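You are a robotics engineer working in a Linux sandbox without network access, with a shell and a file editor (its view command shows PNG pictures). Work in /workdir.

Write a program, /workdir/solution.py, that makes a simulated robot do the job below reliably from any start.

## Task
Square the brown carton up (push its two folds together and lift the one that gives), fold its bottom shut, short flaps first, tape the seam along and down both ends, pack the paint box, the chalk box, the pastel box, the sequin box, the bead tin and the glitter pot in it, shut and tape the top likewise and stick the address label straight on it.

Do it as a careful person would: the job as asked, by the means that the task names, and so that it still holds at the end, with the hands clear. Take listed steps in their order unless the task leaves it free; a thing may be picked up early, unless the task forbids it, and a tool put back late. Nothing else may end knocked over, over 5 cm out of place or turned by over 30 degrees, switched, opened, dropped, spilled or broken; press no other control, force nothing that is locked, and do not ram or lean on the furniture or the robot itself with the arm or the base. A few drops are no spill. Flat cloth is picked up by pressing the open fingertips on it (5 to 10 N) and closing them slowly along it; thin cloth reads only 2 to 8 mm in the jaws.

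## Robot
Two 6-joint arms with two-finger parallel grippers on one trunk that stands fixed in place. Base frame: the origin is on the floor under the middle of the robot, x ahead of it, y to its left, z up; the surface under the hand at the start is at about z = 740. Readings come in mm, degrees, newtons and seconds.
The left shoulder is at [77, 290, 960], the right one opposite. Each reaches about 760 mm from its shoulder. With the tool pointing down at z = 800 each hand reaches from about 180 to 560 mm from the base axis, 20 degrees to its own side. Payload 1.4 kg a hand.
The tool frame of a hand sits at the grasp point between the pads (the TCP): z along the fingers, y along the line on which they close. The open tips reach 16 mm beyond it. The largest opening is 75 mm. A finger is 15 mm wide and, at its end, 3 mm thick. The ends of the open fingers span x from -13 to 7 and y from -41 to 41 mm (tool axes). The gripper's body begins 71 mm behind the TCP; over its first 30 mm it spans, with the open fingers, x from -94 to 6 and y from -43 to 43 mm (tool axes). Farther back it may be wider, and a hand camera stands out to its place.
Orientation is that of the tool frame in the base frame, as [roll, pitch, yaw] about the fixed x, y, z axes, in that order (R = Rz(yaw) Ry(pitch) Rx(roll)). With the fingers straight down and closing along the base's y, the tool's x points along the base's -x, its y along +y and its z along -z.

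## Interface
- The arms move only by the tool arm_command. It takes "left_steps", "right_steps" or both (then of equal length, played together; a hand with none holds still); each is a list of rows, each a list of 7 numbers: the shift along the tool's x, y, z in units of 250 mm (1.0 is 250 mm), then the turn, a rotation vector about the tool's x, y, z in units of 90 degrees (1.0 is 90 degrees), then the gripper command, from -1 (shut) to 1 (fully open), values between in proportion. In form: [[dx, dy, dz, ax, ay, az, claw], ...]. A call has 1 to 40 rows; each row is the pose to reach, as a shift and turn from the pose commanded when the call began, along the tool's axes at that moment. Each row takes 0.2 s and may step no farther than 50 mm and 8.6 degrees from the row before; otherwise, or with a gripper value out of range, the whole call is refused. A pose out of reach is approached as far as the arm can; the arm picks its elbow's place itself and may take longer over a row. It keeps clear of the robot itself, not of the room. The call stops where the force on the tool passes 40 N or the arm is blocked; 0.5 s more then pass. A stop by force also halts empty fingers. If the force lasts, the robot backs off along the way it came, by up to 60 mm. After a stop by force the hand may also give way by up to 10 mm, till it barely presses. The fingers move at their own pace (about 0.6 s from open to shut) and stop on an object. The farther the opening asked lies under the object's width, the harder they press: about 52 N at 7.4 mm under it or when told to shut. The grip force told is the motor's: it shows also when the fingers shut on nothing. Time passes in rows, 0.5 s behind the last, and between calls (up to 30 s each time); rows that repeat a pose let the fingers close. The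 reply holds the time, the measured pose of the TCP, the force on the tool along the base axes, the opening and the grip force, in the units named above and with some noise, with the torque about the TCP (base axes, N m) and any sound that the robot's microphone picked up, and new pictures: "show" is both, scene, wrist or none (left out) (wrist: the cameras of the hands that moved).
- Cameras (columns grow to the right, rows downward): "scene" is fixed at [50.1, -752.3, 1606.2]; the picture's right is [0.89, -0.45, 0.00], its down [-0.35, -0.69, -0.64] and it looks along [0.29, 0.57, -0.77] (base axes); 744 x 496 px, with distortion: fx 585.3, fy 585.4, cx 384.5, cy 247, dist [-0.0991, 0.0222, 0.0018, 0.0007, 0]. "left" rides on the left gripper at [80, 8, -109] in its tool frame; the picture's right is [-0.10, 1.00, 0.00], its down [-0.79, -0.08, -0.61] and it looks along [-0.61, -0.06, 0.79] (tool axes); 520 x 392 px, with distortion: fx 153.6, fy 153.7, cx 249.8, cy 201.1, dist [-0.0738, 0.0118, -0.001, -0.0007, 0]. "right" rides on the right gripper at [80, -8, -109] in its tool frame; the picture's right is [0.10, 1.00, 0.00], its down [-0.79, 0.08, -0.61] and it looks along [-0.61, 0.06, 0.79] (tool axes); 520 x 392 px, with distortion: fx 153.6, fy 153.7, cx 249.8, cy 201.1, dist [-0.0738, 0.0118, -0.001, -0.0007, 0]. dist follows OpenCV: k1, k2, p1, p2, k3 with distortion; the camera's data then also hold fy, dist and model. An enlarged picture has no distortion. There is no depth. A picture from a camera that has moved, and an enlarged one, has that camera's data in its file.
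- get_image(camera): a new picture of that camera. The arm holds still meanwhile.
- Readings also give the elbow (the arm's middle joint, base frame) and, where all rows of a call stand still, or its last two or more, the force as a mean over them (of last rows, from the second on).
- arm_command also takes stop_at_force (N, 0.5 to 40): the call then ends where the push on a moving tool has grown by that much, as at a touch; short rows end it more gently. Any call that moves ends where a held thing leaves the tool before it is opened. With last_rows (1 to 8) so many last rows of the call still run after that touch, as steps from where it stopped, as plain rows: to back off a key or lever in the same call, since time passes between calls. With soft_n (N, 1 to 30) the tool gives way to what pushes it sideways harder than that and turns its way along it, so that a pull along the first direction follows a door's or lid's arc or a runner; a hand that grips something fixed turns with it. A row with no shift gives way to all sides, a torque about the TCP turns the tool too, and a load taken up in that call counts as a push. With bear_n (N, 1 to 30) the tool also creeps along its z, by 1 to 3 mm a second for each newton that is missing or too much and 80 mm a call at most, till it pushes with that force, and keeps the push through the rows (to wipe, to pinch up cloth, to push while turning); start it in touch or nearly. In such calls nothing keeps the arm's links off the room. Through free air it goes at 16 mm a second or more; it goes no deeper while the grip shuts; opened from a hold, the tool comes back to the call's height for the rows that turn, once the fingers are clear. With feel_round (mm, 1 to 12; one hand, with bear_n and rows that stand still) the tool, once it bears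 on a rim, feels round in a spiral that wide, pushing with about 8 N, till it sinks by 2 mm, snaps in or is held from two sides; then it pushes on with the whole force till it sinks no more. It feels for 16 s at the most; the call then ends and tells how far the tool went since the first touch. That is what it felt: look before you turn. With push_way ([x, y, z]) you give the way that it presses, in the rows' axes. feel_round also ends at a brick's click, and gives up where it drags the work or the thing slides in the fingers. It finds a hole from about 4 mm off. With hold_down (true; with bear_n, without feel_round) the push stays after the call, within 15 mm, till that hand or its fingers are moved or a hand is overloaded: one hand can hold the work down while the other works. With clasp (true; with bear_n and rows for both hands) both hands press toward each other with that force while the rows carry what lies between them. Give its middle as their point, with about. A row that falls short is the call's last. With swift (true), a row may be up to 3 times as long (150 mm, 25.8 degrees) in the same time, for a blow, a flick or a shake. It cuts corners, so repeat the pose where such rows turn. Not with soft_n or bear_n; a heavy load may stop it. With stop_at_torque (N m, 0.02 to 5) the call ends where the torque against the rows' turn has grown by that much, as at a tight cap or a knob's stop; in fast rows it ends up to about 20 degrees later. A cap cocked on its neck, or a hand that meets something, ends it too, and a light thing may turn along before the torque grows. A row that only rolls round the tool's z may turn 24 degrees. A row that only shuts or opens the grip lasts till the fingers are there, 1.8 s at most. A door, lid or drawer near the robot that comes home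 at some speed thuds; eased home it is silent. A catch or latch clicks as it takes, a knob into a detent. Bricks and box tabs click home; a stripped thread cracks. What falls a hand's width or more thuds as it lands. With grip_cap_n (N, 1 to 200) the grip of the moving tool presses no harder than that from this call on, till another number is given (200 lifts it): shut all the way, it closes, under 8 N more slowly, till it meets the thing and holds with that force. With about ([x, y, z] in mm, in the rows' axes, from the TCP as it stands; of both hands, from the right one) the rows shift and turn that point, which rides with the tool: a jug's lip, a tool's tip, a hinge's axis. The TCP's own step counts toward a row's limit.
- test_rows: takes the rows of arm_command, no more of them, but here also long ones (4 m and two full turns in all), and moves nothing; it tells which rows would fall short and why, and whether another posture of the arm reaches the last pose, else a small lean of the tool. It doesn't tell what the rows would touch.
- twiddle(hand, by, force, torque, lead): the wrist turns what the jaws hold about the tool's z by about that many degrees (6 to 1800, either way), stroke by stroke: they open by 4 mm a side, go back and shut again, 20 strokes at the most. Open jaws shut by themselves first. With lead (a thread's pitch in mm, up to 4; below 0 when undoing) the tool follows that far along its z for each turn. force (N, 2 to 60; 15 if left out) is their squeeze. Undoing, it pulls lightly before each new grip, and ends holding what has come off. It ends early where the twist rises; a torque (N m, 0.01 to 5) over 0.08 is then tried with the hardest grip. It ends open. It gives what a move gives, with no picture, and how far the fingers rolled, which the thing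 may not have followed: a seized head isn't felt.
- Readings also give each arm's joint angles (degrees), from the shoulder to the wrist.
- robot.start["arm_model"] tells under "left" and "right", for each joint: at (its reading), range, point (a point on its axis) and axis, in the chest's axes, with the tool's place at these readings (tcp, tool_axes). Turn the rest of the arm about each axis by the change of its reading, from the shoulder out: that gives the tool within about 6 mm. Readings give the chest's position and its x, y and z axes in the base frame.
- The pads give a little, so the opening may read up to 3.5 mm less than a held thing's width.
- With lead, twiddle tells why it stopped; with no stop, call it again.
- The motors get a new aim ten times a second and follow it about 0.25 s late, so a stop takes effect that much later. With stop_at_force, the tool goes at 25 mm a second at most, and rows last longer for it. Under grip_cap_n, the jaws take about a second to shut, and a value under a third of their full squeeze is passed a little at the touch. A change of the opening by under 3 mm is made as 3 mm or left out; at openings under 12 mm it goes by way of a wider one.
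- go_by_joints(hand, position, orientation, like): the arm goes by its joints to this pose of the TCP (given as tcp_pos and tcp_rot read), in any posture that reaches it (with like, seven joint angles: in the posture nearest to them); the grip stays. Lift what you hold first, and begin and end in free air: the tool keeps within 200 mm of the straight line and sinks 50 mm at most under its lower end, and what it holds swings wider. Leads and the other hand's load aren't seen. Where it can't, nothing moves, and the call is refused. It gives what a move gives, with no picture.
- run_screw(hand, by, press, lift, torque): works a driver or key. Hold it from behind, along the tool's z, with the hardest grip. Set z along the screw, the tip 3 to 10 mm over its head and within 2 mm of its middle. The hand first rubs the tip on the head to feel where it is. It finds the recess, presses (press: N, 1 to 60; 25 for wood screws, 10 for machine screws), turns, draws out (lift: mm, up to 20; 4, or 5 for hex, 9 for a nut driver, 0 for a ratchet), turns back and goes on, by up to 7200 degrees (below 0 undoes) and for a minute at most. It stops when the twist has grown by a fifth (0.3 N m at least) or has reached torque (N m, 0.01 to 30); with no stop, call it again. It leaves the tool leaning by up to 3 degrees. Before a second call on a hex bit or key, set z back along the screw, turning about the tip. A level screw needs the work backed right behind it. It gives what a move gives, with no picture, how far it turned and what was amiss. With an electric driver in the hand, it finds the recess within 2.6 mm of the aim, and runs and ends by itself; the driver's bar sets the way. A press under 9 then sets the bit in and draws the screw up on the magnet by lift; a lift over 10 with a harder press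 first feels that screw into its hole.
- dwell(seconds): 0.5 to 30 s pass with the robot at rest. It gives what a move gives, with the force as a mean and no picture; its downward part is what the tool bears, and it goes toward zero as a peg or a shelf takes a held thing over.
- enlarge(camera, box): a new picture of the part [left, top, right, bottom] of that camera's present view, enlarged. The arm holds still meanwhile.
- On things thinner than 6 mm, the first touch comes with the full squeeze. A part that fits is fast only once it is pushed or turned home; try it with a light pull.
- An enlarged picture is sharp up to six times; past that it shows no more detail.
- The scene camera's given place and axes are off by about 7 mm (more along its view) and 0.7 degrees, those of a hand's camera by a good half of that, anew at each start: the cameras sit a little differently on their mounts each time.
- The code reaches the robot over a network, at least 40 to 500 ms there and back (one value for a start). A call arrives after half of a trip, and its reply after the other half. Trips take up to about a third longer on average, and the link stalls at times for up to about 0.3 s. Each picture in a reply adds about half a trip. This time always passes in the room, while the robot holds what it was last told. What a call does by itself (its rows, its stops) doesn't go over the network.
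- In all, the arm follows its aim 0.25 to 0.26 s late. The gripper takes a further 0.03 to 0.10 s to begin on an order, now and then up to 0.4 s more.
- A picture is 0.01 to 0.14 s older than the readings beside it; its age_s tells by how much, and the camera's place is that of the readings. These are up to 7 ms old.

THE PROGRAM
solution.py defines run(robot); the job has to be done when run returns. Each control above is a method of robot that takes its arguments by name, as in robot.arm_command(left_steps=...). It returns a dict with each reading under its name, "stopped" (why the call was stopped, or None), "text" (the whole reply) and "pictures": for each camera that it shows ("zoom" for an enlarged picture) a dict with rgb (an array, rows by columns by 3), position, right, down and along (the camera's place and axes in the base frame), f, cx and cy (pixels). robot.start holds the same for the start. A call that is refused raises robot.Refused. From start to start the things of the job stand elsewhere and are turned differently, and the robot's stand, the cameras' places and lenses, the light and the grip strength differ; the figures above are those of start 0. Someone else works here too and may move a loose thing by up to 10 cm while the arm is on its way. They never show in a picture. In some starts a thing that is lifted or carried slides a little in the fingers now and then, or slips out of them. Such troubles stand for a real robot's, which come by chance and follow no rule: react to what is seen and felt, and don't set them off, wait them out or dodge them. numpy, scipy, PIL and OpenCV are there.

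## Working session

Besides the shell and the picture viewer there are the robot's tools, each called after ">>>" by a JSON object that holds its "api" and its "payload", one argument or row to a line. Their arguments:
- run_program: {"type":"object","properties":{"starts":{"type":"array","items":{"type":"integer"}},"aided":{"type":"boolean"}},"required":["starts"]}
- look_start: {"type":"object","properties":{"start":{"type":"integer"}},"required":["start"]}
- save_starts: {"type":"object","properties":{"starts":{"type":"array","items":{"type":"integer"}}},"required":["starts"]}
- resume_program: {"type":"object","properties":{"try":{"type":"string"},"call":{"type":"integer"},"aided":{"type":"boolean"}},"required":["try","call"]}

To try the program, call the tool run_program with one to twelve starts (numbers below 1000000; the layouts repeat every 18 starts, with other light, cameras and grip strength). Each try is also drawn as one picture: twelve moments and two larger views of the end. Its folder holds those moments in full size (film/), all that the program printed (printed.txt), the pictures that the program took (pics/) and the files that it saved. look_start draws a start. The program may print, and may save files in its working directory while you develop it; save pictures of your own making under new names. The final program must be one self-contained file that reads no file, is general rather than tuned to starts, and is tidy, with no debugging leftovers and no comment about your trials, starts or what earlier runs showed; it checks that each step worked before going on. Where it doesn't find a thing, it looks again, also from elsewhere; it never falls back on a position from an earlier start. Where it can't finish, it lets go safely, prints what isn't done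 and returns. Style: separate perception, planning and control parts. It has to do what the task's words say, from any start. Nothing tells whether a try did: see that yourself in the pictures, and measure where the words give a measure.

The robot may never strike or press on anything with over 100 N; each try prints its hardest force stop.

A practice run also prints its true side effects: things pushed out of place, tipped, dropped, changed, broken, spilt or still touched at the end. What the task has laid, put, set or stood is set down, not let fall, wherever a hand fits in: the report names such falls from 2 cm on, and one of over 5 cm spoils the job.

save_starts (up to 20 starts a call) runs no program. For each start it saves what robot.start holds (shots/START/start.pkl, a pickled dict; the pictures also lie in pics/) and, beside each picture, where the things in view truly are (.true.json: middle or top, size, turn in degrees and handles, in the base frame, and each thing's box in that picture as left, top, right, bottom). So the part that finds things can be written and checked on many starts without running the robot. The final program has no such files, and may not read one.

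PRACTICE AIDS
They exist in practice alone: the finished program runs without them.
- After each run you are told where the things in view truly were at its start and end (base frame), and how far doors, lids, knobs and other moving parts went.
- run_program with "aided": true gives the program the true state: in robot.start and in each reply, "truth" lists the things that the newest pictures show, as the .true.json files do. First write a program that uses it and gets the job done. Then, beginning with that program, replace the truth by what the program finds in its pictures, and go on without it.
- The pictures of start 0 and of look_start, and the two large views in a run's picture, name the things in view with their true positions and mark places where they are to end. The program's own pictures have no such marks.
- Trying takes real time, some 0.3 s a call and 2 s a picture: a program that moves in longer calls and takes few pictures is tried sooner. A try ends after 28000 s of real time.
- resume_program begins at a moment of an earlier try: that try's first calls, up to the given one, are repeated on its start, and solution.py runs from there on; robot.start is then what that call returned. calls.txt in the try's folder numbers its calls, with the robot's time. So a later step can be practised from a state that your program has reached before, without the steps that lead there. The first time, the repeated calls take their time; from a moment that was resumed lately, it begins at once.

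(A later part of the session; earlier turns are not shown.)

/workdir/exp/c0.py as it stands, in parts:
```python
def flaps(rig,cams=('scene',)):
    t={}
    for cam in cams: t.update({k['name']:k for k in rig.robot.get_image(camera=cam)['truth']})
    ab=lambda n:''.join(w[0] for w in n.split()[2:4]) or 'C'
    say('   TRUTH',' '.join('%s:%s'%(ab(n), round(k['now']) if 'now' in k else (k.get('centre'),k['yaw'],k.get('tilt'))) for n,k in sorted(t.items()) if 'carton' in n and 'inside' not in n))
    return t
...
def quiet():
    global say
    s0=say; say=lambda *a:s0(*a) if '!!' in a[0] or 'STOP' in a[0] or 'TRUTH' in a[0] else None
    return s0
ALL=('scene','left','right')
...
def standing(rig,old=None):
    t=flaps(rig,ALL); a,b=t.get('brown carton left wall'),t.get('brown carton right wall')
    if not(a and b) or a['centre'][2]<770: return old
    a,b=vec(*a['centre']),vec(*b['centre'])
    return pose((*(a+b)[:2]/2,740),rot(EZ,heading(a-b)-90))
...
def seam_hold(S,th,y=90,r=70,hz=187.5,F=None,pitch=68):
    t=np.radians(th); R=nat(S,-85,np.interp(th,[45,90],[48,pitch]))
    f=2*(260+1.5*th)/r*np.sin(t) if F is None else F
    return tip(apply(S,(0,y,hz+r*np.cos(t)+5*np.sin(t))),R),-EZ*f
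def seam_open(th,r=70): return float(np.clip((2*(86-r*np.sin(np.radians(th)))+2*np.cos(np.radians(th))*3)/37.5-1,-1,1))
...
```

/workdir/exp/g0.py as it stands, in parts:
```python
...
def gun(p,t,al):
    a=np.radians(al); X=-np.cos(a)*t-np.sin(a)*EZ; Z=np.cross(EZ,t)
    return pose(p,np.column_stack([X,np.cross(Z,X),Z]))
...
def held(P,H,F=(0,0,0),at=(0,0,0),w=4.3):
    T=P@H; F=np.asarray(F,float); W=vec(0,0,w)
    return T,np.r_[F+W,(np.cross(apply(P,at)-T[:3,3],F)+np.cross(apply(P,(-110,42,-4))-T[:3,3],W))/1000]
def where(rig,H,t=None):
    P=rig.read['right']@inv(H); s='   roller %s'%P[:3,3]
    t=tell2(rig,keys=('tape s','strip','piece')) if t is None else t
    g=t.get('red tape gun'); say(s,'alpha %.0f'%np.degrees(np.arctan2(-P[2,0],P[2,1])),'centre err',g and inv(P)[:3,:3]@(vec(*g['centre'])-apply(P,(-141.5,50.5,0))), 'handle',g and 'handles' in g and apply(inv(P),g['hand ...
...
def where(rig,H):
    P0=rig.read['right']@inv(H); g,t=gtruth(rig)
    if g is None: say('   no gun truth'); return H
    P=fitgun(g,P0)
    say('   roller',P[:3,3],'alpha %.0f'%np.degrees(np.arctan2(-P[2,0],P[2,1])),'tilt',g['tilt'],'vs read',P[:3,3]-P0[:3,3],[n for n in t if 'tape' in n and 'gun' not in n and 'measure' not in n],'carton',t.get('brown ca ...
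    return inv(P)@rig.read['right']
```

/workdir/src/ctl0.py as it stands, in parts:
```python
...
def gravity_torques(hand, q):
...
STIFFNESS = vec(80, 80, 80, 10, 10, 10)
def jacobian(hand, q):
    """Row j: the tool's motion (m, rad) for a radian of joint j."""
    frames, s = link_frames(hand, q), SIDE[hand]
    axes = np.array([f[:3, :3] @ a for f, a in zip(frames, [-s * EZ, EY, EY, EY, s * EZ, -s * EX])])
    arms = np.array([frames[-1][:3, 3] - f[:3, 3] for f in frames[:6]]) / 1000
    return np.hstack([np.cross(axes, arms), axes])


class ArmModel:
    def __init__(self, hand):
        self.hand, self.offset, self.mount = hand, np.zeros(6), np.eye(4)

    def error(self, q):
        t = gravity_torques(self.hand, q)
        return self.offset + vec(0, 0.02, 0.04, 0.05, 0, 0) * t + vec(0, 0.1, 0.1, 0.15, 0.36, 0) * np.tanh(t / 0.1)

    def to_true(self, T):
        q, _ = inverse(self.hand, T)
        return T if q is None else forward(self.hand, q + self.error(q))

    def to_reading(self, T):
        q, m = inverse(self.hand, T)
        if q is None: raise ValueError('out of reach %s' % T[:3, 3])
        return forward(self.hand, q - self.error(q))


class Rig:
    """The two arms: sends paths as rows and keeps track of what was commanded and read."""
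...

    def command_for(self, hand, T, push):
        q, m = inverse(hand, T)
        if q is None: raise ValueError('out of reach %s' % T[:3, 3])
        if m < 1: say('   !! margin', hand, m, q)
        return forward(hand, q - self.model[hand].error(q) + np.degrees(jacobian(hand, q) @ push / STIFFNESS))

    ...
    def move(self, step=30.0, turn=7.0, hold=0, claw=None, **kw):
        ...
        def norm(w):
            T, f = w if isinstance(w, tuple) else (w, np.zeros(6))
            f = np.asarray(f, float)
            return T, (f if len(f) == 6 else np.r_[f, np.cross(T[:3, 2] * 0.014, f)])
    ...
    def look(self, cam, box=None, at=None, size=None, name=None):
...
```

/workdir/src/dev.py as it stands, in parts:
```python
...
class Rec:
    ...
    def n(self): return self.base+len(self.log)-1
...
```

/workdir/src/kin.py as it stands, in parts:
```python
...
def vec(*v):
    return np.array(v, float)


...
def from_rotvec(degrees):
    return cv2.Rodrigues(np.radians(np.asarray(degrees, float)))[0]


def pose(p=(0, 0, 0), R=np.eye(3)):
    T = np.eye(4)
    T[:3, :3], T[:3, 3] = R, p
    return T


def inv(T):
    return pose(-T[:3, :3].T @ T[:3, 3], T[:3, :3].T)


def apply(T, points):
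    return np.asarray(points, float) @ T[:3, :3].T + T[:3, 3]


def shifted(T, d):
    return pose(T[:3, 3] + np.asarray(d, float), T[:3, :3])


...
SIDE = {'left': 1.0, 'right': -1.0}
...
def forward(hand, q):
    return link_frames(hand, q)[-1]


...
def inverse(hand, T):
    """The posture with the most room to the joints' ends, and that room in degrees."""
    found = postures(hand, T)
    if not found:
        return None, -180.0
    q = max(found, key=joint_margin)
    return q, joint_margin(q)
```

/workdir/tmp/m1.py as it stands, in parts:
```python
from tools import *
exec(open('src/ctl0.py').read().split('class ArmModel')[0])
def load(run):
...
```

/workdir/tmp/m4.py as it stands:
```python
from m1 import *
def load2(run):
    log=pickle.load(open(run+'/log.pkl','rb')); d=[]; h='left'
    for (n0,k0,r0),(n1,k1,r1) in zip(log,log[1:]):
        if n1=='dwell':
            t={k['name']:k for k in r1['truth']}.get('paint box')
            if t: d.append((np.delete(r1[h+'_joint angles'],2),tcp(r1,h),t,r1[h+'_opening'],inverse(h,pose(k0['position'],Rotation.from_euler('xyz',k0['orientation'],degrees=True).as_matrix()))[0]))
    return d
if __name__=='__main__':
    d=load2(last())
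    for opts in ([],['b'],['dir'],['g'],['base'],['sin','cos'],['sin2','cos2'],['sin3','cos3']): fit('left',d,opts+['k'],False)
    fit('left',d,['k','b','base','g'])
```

```bash
cd /workdir
cat > tmp/m8.py <<'EOF'
from m4 import *
d=load2('runs/040_start4'); h='left'; off=vec(0.19,0.0,0.1,1.5,-0.03,0.36); T=[]
for q,Tr,t,op,qc in d:
    tq=gravity_torques(h,q); e=off+vec(0,0.02,0.04,0.05,0,0)*tq+vec(0,0.1,0.1,0.15,0.36,0)*np.tanh(tq/0.1)
    T.append(forward(h,q+e)@inv(forward(h,q))@Tr)
obs=np.array([x[2]['centre'] for x in d]); seg=np.searchsorted([21,26,120],np.arange(len(d)),'right'); T=np.array(T)
def res(x):
    G=pose(x[:3],from_rotvec(x[3:6])); p=x[6:].reshape(4,3)[seg]
    return (apply(G,T[:,:3,3]+np.einsum('nij,nj->ni',T[:,:3,:3],p))-obs).ravel()
s=least_squares(res,np.zeros(18)); print(s.x[:6],np.sqrt(np.mean(s.fun**2))); G=pose(s.x[:3],from_rotvec(s.x[3:6]))
for p in ((350,-80,750),(350,-250,1050),(450,-470,770)): print(apply(G,p)-p)
EOF
./py tmp/m8.py
```

```text
[19.03 -0.87 -2.76  0.02 -0.69  0.28] 0.8316950398156598
[10.42  0.6   1.35]
[7.67 0.51 1.28]
[12.09  1.09  2.43]
```

```bash
cd /workdir && python3 - <<'EOF'
s=open('src/ctl0.py').read()
s=s.replace("return T if q is None else forward(self.hand, q + self.error(q))","return TRUNK @ (T if q is None else forward(self.hand, q + self.error(q)))")
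s=s.replace("""    def command_for(self, hand, T, push):
        q, m = inverse(hand, T)""","""    def command_for(self, hand, T, push):
        q, m = inverse(hand, inv(TRUNK) @ T)""")
s=s.replace("class ArmModel:","TRUNK = pose((19.0, -0.9, -2.8), from_rotvec((0.02, -0.69, 0.28)))\n\n\nclass ArmModel:")
open('src/ctl0.py','w').write(s)
EOF
cat >> exp/g0.py <<'EOF'
def regauge(rig):
    for h in SIDE: rig.aimed[h]=TRUNK@rig.aimed[h]; rig.read[h]=TRUNK@rig.read[h]
class Taper:
    def __init__(s,rig,S,H,top): s.rig,s.S,s.H,s.top=rig,S,H,top; s.extra=np.zeros(3)
    def now(s): return apply(inv(s.S),(s.rig.read['right']@inv(s.H))[:3,3])
    def go(s,y,z,al=88,press=(0,0),tries=3,tol=4,gain=0.6,**kw):
        rig,S=s.rig,s.S; R=S[:3,:3]; n=vec(0,*press); Pj=np.eye(3)-(np.outer(n,n)/(n@n) if n.any() else 0)
        s.extra=Pj@s.extra
        for k in range(tries):
            rig.move(right=held(gun(apply(S,(0,y,z)),R[:,1],al),s.H,F=R@(n+s.extra),w=3.7),step=8,turn=3,hold=1,**kw)
            e=Pj@(vec(0,y,z)-s.now()); J=jacobian('right',rig.q['right']); arm=((rig.read['right']@inv(s.H))[:3,3]-rig.read['right'][:3,3])/1000
            Jt=(J[:,:3]+np.cross(J[:,3:],arm))@R; K=np.linalg.inv(Jt.T@(Jt/STIFFNESS[:,None])+np.eye(3)*2e-3)/1000
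            print('  go',(y,z,al),'at',s.now().round(),'extra',s.extra,'F',R.T@rig.force['right'],[l for l in rig.reply['text'].split('\n') if l.startswith(('heard','stopped'))],file=_logf)
            s.extra=s.extra+gain*Pj@K@e; s.extra*=min(1,7/max(np.linalg.norm(s.extra),1e-9))
            if np.linalg.norm(e)<tol: break
EOF
cat > exp/e19.py <<'EOF'
def experiment(robot):
    rig=Rig(robot); regauge(rig); S=rig.memo['S']; top=189.5; H=where(rig,rig.memo['H']); quiet()
    rig.move(left=[seam_hold(S,t,F=0) for t in (80,60)],claw=seam_open(60),step=8)
    rig.move(left=shifted(seam_hold(S,45,F=0)[0],(0,0,15)),claw=1); S=standing(rig,S)
    rig.move(left=[shifted(seam_hold(S,45,F=0,y=10)[0],(0,0,15)),seam_hold(S,45,F=0,y=10)])
    for th in (55,70,90): rig.move(left=[seam_hold(S,t,y=10) for t in (th-8,th)],step=6,claw=seam_open(th),hold=1)
    rig.move(left=seam_hold(S,90,F=22,y=10),hold=2); S=standing(rig,S)
    tp=Taper(rig,S,H,top); see=lambda p:(flaps(rig,ALL),rig.look('scene',at=apply(S,p),size=280))
    tp.go(-145,135); tp.go(-134,135,press=(4,0))
    for z in (150,165,180): tp.go(-134,z,press=(4,0))
    see((0,-120,160))
    tp.go(-134,top+16,press=(1.5,0)); see((0,-120,160))
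    tp.go(-120,top+18); tp.go(-102,top+16); see((0,-110,170))
    tp.go(-102,top+12,press=(0,-5))
    for y in (-88,-75): tp.go(y,top+12,press=(0,-5))
    see((0,-100,170)); rig.memo.update(S=S,H=H,extra=tp.extra)
EOF
R=37: ./b exp/g0.py exp/c0.py exp/e19.py
```

```text
resume 037_start4 249
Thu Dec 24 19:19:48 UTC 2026
```

>>> {"api": "resume_program", "payload": {
  "try": "037_start4",
  "call": 249,
  "aided": true
}}

```text
start 4: the program ran to its end; ended at 325 s after 9 calls; force stops 0; side effects: order carton back bottom is still touched; order carton front bottom is still touched; order gun is still touched; picture: runs/041_start4/film.png
truly, at the start (base frame, mm): brown carton middle [441.0, -61.0, 742.0], turned -110.0 degrees; paint box middle [465.0, 187.0, 754.0], turned 158.0 degrees; brown carton inside top [400.0, -45.0, 828.0], turned -110.0 degrees; chalk box middle [345.0, 187.0, 751.0], turned -102.0 degrees; pastel box middle [447.0, 299.0, 750.0], turned -51.0 degrees; sequin box middle [589.0, 113.0, 752.0], turned 129.0 degrees; bead tin middle [569.0, 216.0, 752.0], turned -116.0 degrees; glitter pot middle [677.0, 190.0, 756.0], turned 167.0 degrees; address label middle [681.0, -525.0, 815.0], turned -95.0 degrees; wooden gift tray middle [350.0, 480.0, 755.0], turned -90.0 degrees; round tape measure middle [394.0, 658.0, 752.0], turned 90.0 degrees; brown carton back bottom flap middle [294.0, -187.0, 752.0], turned to 0.0 degrees (shut 90.0, open 0.0); ribbon roll middle [220.0, 658.0, 753.0], turned 90.0 degrees; needle case middle [451.0, 658.0, 763.0], turned 90.0 degrees; brown carton right bottom flap middle [285.0, -221.0, 745.0], turned to -0.0 degrees (shut 90.0, open 0.0); brown carton back wall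 middle [382.0, -220.0, 752.0], turned to 178.0 degrees (shut 90.0, open 0.0)
truly, at the end (base frame, mm): brown carton middle [320.0, -73.0, 876.0], turned -106.0 degrees; paint box middle [477.0, 213.0, 754.0], turned 146.0 degrees; brown carton inside top [404.0, -96.0, 921.0], turned -106.0 degrees; chalk box middle [345.0, 187.0, 751.0], turned -102.0 degrees; pastel box middle [448.0, 300.0, 750.0], turned -50.0 degrees; address label middle [681.0, -525.0, 815.0], turned -95.0 degrees; brown carton front bottom flap middle [361.0, -84.0, 935.0], turned to 79.1 degrees (shut 90.0, open 0.0); brown carton back bottom flap middle [445.0, -114.0, 933.0], turned to 82.5 degrees (shut 90.0, open 0.0); brown carton left bottom flap middle [423.0, -23.0, 920.0], turned to 93.7 degrees (shut 90.0, open 0.0); red tape gun middle [351.0, -305.0, 1035.0], turned -84.0 degrees; brown carton right bottom flap middle [384.0, -175.0, 921.0], turned to 93.6 degrees (shut 90.0, open 0.0); brown carton left wall middle [436.0, 18.0, 876.0], turned to 87.7 degrees (shut 90.0, open 0.0); brown carton back wall middle [486.0, -126.0, 876.0], turned to 92.3 degrees (shut 90.0, open 0.0); brown carton right wall middle [371.0, -217.0, 876.0], turned to 87.7 degrees (shut 90.0, open 0.0); brown carton front top flap middle [321.0, -73.0, 783.0], turned to 0.7 degrees (shut 90.0, open 0.0); brown carton left top flap middle [436.0, 17.0, 787.0], turned to 1.0 degrees (shut 90.0, open 0.0)
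truly, parts that move: brown carton back bottom flap turns from 90 (shut) to 0 (open) degrees: 0 at the start, 0 to 90.6 on the way, 82.5 at the end; brown carton right bottom flap turns from 90 (shut) to 0 (open) degrees: -0 at the start, -0 to 96.2 on the way, 93.6 at the end; brown carton back wall turns from 90 (shut) to 0 (open) degrees: 178 at the start, 91.1 to 178 on the way, 92.3 at the end; brown carton left bottom flap turns from 90 (shut) to 0 (open) degrees: 93.8 at the start, 93.7 to 93.8 on the way, 93.7 at the end; brown carton left wall turns from 90 (shut) to 0 (open) degrees: 88.9 at the start, 87.7 to 88.9 on the way, 87.7 at the end; brown carton front bottom flap turns from 90 (shut) to 0 (open) degrees: 90.4 at the start, 53.5 to 90.4 on the way, 79.1 at the end; brown carton left top flap turns from 90 (shut) to 0 (open) degrees: 1 at the start, 1 to 1 on the way, 1 at the end; brown carton front top flap turns from 90 (shut) to 0 (open) degrees: 0.5 at the start, -0 to 0.7 on the way, 0.7 at the end
EXC , p in paths.items()]
                                                                                                                                 ~~~~~~~~~~~~~~~~^^^^^^^^^^
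  File "solution.py", line 305, in command_for
    if q is None: raise ValueError('out of reach %s' % T[:3, 3])
                  ^^^^^^^^^^^^^^^^^^^^^^^^^^^^^^^^^^^^^^^^^^^^^^
ValueError: out of reach [407.8 -84.  947.3]
```

```bash
cd /workdir && W=150 ./show 2 0.9
```

```text
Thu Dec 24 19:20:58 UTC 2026
   roller [ 364.4 -263.9  891.6] alpha 87 tilt 91 vs read [-9.5 -0.5 -1.4] [] carton [318.0, -68.0, 876.0]
   TRUTH C:([321.0, -74.0, 876.0], -106.0, 90) bb:54 bw:92 fb:54 ft:0 lb:94 lt:1 lw:88 rb:94 rw:88
```

View /workdir/tmp/a.png

```text
The path /workdir/tmp/a.png does not exist. Please provide a valid path.
```

```bash
cd /workdir && ls && wc -l src/*.py exp/*.py
```

```text
__pycache__
b
build.sh
dry.py
embed.py
exp
mont.py
opt.py
pics
py
runs
shots
show
solution.py
src
start0
tmp
tools.py
   33 src/body.py
   32 src/cam0.py
  149 src/ctl0.py
   45 src/dev.py
  141 src/kin.py
   22 src/vik.py
   84 exp/c0.py
   13 exp/cal4.py
   29 exp/e1.py
   16 exp/e10.py
   14 exp/e11.py
   16 exp/e12.py
   17 exp/e13.py
   15 exp/e14.py
   18 exp/e15.py
   19 exp/e16.py
   23 exp/e17.py
   36 exp/e18.py
   16 exp/e19.py
   16 exp/e2.py
   27 exp/e20.py
   19 exp/e21.py
   34 exp/e3.py
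   32 exp/e4.py
   22 exp/e5.py
   22 exp/e6.py
   17 exp/e7.py
   19 exp/e8.py
   15 exp/e9.py
   50 exp/g0.py
 1011 total
```

```bash
cd /workdir && cat src/kin.py src/ctl0.py src/dev.py
```

```text
import numpy as np
import cv2
from scipy.spatial.transform import Rotation, Slerp
from scipy.optimize import least_squares

# ------------------------------------------------------------------ geometry
EX, EY, EZ = np.eye(3)


def vec(*v):
    return np.array(v, float)


def unit(v):
    v = np.asarray(v, float)
    return v / np.linalg.norm(v)


def rot(axis, degrees):
    return cv2.Rodrigues(unit(axis) * np.radians(degrees))[0]


def rotvec(R):
    """Rotation vector in degrees."""
    return np.degrees(Rotation.from_matrix(R).as_rotvec())


def from_rotvec(degrees):
    return cv2.Rodrigues(np.radians(np.asarray(degrees, float)))[0]


def pose(p=(0, 0, 0), R=np.eye(3)):
    T = np.eye(4)
    T[:3, :3], T[:3, 3] = R, p
    return T


def inv(T):
    return pose(-T[:3, :3].T @ T[:3, 3], T[:3, :3].T)


def apply(T, points):
    return np.asarray(points, float) @ T[:3, :3].T + T[:3, 3]


def shifted(T, d):
    return pose(T[:3, 3] + np.asarray(d, float), T[:3, :3])


def about(point, axis, degrees):
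    """The motion that turns round an axis through a point."""
    R = rot(axis, degrees)
    return pose(np.asarray(point, float) - R @ point, R)


def aim(z, x):
    """The orientation with this z axis and its x axis as near to x as can be."""
    z = unit(z)
    x = unit(np.asarray(x, float) - z * np.dot(x, z))
    return np.column_stack([x, np.cross(z, x), z])


def between(A, B, s):
    turn = from_rotvec(s * rotvec(A[:3, :3].T @ B[:3, :3]))
    return pose(A[:3, 3] + s * (B[:3, 3] - A[:3, 3]), A[:3, :3] @ turn)


def gap(A, B):
    """Distance (mm) and angle (degrees) between two poses."""
    return np.linalg.norm(A[:3, 3] - B[:3, 3]), np.linalg.norm(rotvec(A[:3, :3].T @ B[:3, :3]))


def wrap(degrees, period=360.0):
    return (degrees + period / 2) % period - period / 2


def heading(v):
    return np.degrees(np.arctan2(v[1], v[0]))


# ---------------------------------------------------------------- kinematics
SIDE = {'left': 1.0, 'right': -1.0}
JOINT_RANGE = np.array([[-148, 173], [-88, 118], [2, 175], [-88, 88], [2, 178], [-118, 118]], float)
UPPER_ARM, FOREARM, WRIST = 264.0, vec(245.0, 0, 60.0), 74.0
HAND = vec(166.3, 0, -44.0)
TOOL_AXES = np.array([[0, 0, 1], [0, 1, 0], [-1, 0, 0]], float)


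def link_frames(hand, q):
    """Frames of the six links and of the tool."""
    s = SIDE[hand]
    steps = [pose((60, 300 * s, 960), rot(EZ, -s * q[0])), pose((20, 0, 0), rot(EY, q[1])),
             pose((0, 0, UPPER_ARM), rot(EY, q[2] - 90)), pose(FOREARM, rot(EY, q[3])),
             pose((WRIST, 0, 0), rot(EZ, s * (q[4] - 90))), pose(R=rot(EX, -s * q[5])), pose(HAND, TOOL_AXES)]
    frames = [steps[0]]
    for step in steps[1:]:
        frames.append(frames[-1] @ step)
    return frames


def forward(hand, q):
    return link_frames(hand, q)[-1]


def postures(hand, T):
    """All joint angles that give the tool this pose, whatever the joints' ranges."""
    s = SIDE[hand]
    R = T[:3, :3] @ TOOL_AXES.T
    w = T[:3, 3] - R @ HAND - vec(60, 300 * s, 960)
    found = []
    for turn in (0.0, 180.0):
        azimuth = wrap(heading(w) + turn)
        back = rot(EZ, -azimuth)
        M, centre = back @ R, back @ w
        pitch = np.degrees(np.arctan2(-M[2, 0], M[0, 0]))
        yaw = np.degrees(np.arcsin(np.clip(M[1, 0], -1, 1)))
        roll = np.degrees(np.arctan2(-M[1, 2], M[1, 1]))
        x = centre[0] - 20 - WRIST * np.cos(np.radians(pitch))
        z = centre[2] + WRIST * np.sin(np.radians(pitch))
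        reach, fore = np.hypot(x, z), np.linalg.norm(FOREARM)
        c = (reach ** 2 - UPPER_ARM ** 2 - fore ** 2) / (2 * UPPER_ARM * fore)
        if abs(c) > 1:
            continue
        bend = np.arccos(c)
        q2 = np.degrees(np.arctan2(x, z) - np.arctan2(fore * np.sin(bend), UPPER_ARM + fore * np.cos(bend)))
        q3 = np.degrees(bend + np.arctan2(FOREARM[2], FOREARM[0]))
        found.append(vec(-s * azimuth, wrap(q2), q3, wrap(pitch - q2 - q3 + 90), 90 + s * yaw, -s * roll))
    return found


def joint_margin(q):
    return min((q - JOINT_RANGE[:, 0]).min(), (JOINT_RANGE[:, 1] - q).min())


def inverse(hand, T):
    """The posture with the most room to the joints' ends, and that room in degrees."""
    found = postures(hand, T)
    if not found:
        return None, -180.0
    q = max(found, key=joint_margin)
    return q, joint_margin(q)

# ------------------------------------------------------------------- control
LINK_MASSES = [(1, (0, 0, 132), 1.47), (2, (122, 0, 50), 0.98), (3, (50, 0, 10), 0.47), (4, (10, 0, 0), 0.4), (5, (70, 0, 0), 0.7)]


def gravity_torques(hand, q):
    frames, s = link_frames(hand, q), SIDE[hand]
    axes = [-s * EZ, EY, EY, EY, s * EZ, -s * EX]
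    torques = np.zeros(6)
    for link, centre, mass in LINK_MASSES:
        p = apply(frames[link], centre)
        for j in range(link + 1):
            a, r = frames[j][:3, :3] @ axes[j], p - frames[j][:3, 3]
            torques[j] += 9.81e-3 * mass * (a[1] * r[0] - a[0] * r[1])
    return torques


STIFFNESS = vec(80, 80, 80, 10, 10, 10)


def jacobian(hand, q):
    """Row j: the tool's motion (m, rad) for a radian of joint j."""
    frames, s = link_frames(hand, q), SIDE[hand]
    axes = np.array([f[:3, :3] @ a for f, a in zip(frames, [-s * EZ, EY, EY, EY, s * EZ, -s * EX])])
    arms = np.array([frames[-1][:3, 3] - f[:3, 3] for f in frames[:6]]) / 1000
    return np.hstack([np.cross(axes, arms), axes])


TRUNK = pose((19.0, -0.9, -2.8), from_rotvec((0.02, -0.69, 0.28)))


class ArmModel:
    def __init__(self, hand):
        self.hand, self.offset, self.mount = hand, np.zeros(6), np.eye(4)

    def error(self, q):
        t = gravity_torques(self.hand, q)
        return self.offset + vec(0, 0.02, 0.04, 0.05, 0, 0) * t + vec(0, 0.1, 0.1, 0.15, 0.36, 0) * np.tanh(t / 0.1)

    def to_true(self, T):
        q, _ = inverse(self.hand, T)
        return TRUNK @ (T if q is None else forward(self.hand, q + self.error(q)))

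    def to_reading(self, T):
        q, m = inverse(self.hand, T)
        if q is None: raise ValueError('out of reach %s' % T[:3, 3])
        return forward(self.hand, q - self.error(q))


class Rig:
    """The two arms: sends paths as rows and keeps track of what was commanded and read."""

    def __init__(self, robot):
        self.robot = robot; self.raw = {}
        self.read, self.q, self.force, self.opening, self.aimed = {}, {}, {}, {}, {}
        self.model = {h: ArmModel(h) for h in SIDE}
        dev_calibration(self)
        if 'left_tcp_pos' in robot.start: self.take(robot.start)
        else: self.opening = dict(left=0, right=0)
        self.aimed, self.cmd, self.push = dict(self.read), dict(self.raw), {h: np.zeros(6) for h in SIDE}
        self.claw = {h: float(np.clip(self.opening[h] / 37.5 - 1, -1, 1)) for h in SIDE}
        robot.attach(self)

    def take(self, reply):
        self.reply = reply
        for h in SIDE:
            if h + '_tcp_pos' in reply:
                R = Rotation.from_euler('xyz', reply[h + '_tcp_rot'], degrees=True).as_matrix()
                self.raw[h] = pose(reply[h + '_tcp_pos'], R); self.read[h] = self.model[h].to_true(self.raw[h])
                self.q[h] = np.delete(reply[h + '_joint angles'], 2)
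                self.force[h] = np.array(reply.get(h + '_mean force', reply[h + '_wrist_force']))
                self.opening[h] = reply[h + '_opening']
        return reply

    def command_for(self, hand, T, push):
        q, m = inverse(hand, inv(TRUNK) @ T)
        if q is None: raise ValueError('out of reach %s' % T[:3, 3])
        if m < 1: say('   !! margin', hand, m, q)
        return forward(hand, q - self.model[hand].error(q) + np.degrees(jacobian(hand, q) @ push / STIFFNESS))

    def jump(self, hand, T):
        C = self.command_for(hand, T, np.zeros(6))
        rpy = Rotation.from_matrix(C[:3, :3]).as_euler('xyz', degrees=True)
        self.take(self.robot.go_by_joints(hand=hand, position=C[:3, 3].tolist(), orientation=rpy.tolist()))
        self.aimed[hand], self.cmd[hand], self.push[hand] = T, C, np.zeros(6)
        if self.reply['stopped']: self.aimed[hand], self.cmd[hand] = self.read[hand], self.raw[hand]; say('JUMP STOP', self.reply['stopped'])
        say('jump', hand, self.reply['stopped'], self.read[hand][:3, 3] - T[:3, 3])
        return self.reply

    def move(self, step=30.0, turn=7.0, hold=0, claw=None, **kw):
        paths = {h: kw.pop(h) for h in SIDE if h in kw}
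        def norm(w):
            T, f = w if isinstance(w, tuple) else (w, np.zeros(6))
            f = np.asarray(f, float)
            return T, (f if len(f) == 6 else np.r_[f, np.cross(T[:3, 2] * 0.014, f)])
        paths = {h: [(self.aimed[h], self.push[h])] + [norm(w) for w in (p if isinstance(p, list) else [p])] for h, p in paths.items()}
        if claw is not None:
            for h in paths:
                self.claw[h] = claw.get(h, self.claw[h]) if isinstance(claw, dict) else claw
        rows = {h: [] for h in paths}
        for k in range(1, len(next(iter(paths.values())))):
            gaps = [gap(p[k - 1][0], p[k][0]) for p in paths.values()] + [gap(self.cmd[h] if k == 1 else self.command_for(h, *p[k - 1]), self.command_for(h, *p[k])) for h, p in paths.items()]
            n = int(max(max(d / step, a / turn) for d, a in gaps) + 0.999) or 1
            for h, p in paths.items():
                rows[h] += [(between(p[k - 1][0], p[k][0], i / n), p[k - 1][1] + (p[k][1] - p[k - 1][1]) * i / n) for i in range(1, n + 1)]
        for h in rows:
            rows[h] += rows[h][-1:] * hold
        total = len(next(iter(rows.values())))
        for first in range(0, total, 40):
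            steps, cmds = {}, {}
            for h in rows:
                cmds[h] = [self.command_for(h, *w) for w in rows[h][first:first + 40]]
                local = [inv(self.cmd[h]) @ C for C in cmds[h]]
                steps[h + '_steps'] = [[*(D[:3, 3] / 250), *(rotvec(D[:3, :3]) / 90), self.claw[h]] for D in local]
            self.take(self.robot.arm_command(**steps, **kw))
            for h in rows:
                if self.reply['stopped']:
                    self.aimed[h], self.cmd[h], self.push[h] = self.read[h], self.raw[h], np.zeros(6)
                else:
                    (self.aimed[h], self.push[h]), self.cmd[h] = rows[h][first:first + 40][-1], cmds[h][-1]
            if self.reply['stopped']:
                break
        extra = [l for l in self.reply['text'].split('\n') if not l.startswith(('stops so far', 't:', 'left_', 'right_', 'chest', 'left joints', 'right joints'))]
        for h in rows:
            G = rows[h][-1][0]
            say('move', self.robot.n(), h[0], self.read[h][:3, 3].round(), 'err', (self.read[h][:3, 3] - G[:3, 3]).round(), '%.0fd' % gap(self.read[h], G)[1], 'F', self.force[h], 'o', self.opening[h], extra or '')
        return self.reply

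    def grip(self, hand, width, **kw):
        return self.move(**{hand: (self.aimed[hand], self.push[hand])}, claw=float(np.clip(width / 37.5 - 1, -1, 1)), hold=3, **kw)


    def look(self, cam, box=None, at=None, size=None, name=None):
        if at is not None:
            p = self.robot.start['pictures'][cam] if cam == 'scene' and 'scene' in self.robot.start['pictures'] else None
            if cam == 'scene':
                p = SCENE; T = pose(p['position'], aim(p['along'], p['right']))
            else:
                s = SIDE[cam]; p = dict(f=153.6, cx=250, cy=201); T = self.read[cam] @ pose((80, 8 * s, -109), aim(vec(-0.61, -0.06 * s, 0.79), vec(-0.1 * s, 1, 0)))
            c = apply(inv(T), at); u = c[:2] / c[2] * p['f'] + (p['cx'], p['cy']); r = size / 2 / c[2] * p['f']
            W, H = (744, 496) if cam == 'scene' else (520, 392)
            box = [max(0, u[0] - r), max(0, u[1] - r * H / W), min(W, u[0] + r), min(H, u[1] + r * H / W)]
        if box is None: box = [0, 0, 744, 496] if cam == 'scene' else [0, 0, 520, 392]
        r = self.robot.enlarge(camera=cam, box=[int(b) for b in box]); v = View(r['pictures']['zoom'])
        if cam != 'scene': v.T = self.read[cam] @ inv(self.raw[cam]) @ v.T @ self.model[cam].mount
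        self.n = getattr(self, 'n', 0) + 1
        name = 'v%02d_%s' % (self.n, name or cam)
        cv2.imwrite(name + '.png', v.rgb[:, :, ::-1]); pickle.dump((v.T, v.K, dict(self.read)), open(name + '.pkl', 'wb'))
        return v
import pickle, traceback, base64, zlib, copy
np.set_printoptions(precision=1,suppress=True,linewidth=170)
_logf=open('dev.txt','w')
def say(*a):
    print(*a,file=_logf,flush=True)
RESUME=None
class Rec:
    """dev only: records all calls."""
    def __init__(self, robot):
        self.robot=robot; self.start=robot.start; self.Refused=robot.Refused; self.log=[('start',{},self.strip(robot.start))]; self.states={}; self.rig=None
        self.base=RESUME[0] if RESUME else 0
    def n(self): return self.base+len(self.log)-1
    def strip(self,r):
        d={k:v for k,v in r.items() if k not in('pictures',)}
        d['pictures']={c:{k:v for k,v in p.items() if k!='rgb'} for c,p in (r.get('pictures') or {}).items()}
        return d
    def snap(self):
        if self.rig: self.states[self.n()]=copy.deepcopy({k:getattr(self.rig,k) for k in ('aimed','cmd','push','claw','read','raw','q','force','opening','memo')})
    def attach(self,rig):
        self.rig=rig; rig.memo={}
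        if RESUME: rig.__dict__.update(pickle.loads(zlib.decompress(base64.b64decode(RESUME[1]))))
    def __getattr__(self,name):
        f=getattr(self.robot,name)
        def g(**kw):
            self.snap(); r=f(**kw); self.log.append((name,kw,self.strip(r))); return r
        return g
    def save(self):
        self.snap(); pickle.dump(self.log,open('log.pkl','wb')); pickle.dump(self.states,open('states.pkl','wb'))
def run(robot):
    robot=Rec(robot)
    try: experiment(robot)
    except Exception: say(traceback.format_exc()); print('EXC',traceback.format_exc()[-400:])
    finally: robot.save()
def look_pose(hand,eye,target,roll=0):
    s=SIDE[hand]
    along=unit(np.array(target,float)-eye)
    best=None
    for r in range(-180,180,15):
        Rc=aim(along,rot(along,r)@np.cross(along,vec(0.01,0,1)))
        Ct=aim(vec(-0.61,-0.06*s,0.79),vec(-0.1*s,1,0))
        T=pose(eye,Rc)@inv(pose((80,8*s,-109),Ct))
        q,m=inverse(hand,T)
        sc=min(m,15)-abs(wrap(r-roll))*0.05
        if best is None or sc>best[0]: best=(sc,T,m)
    return best[1],best[2]
```

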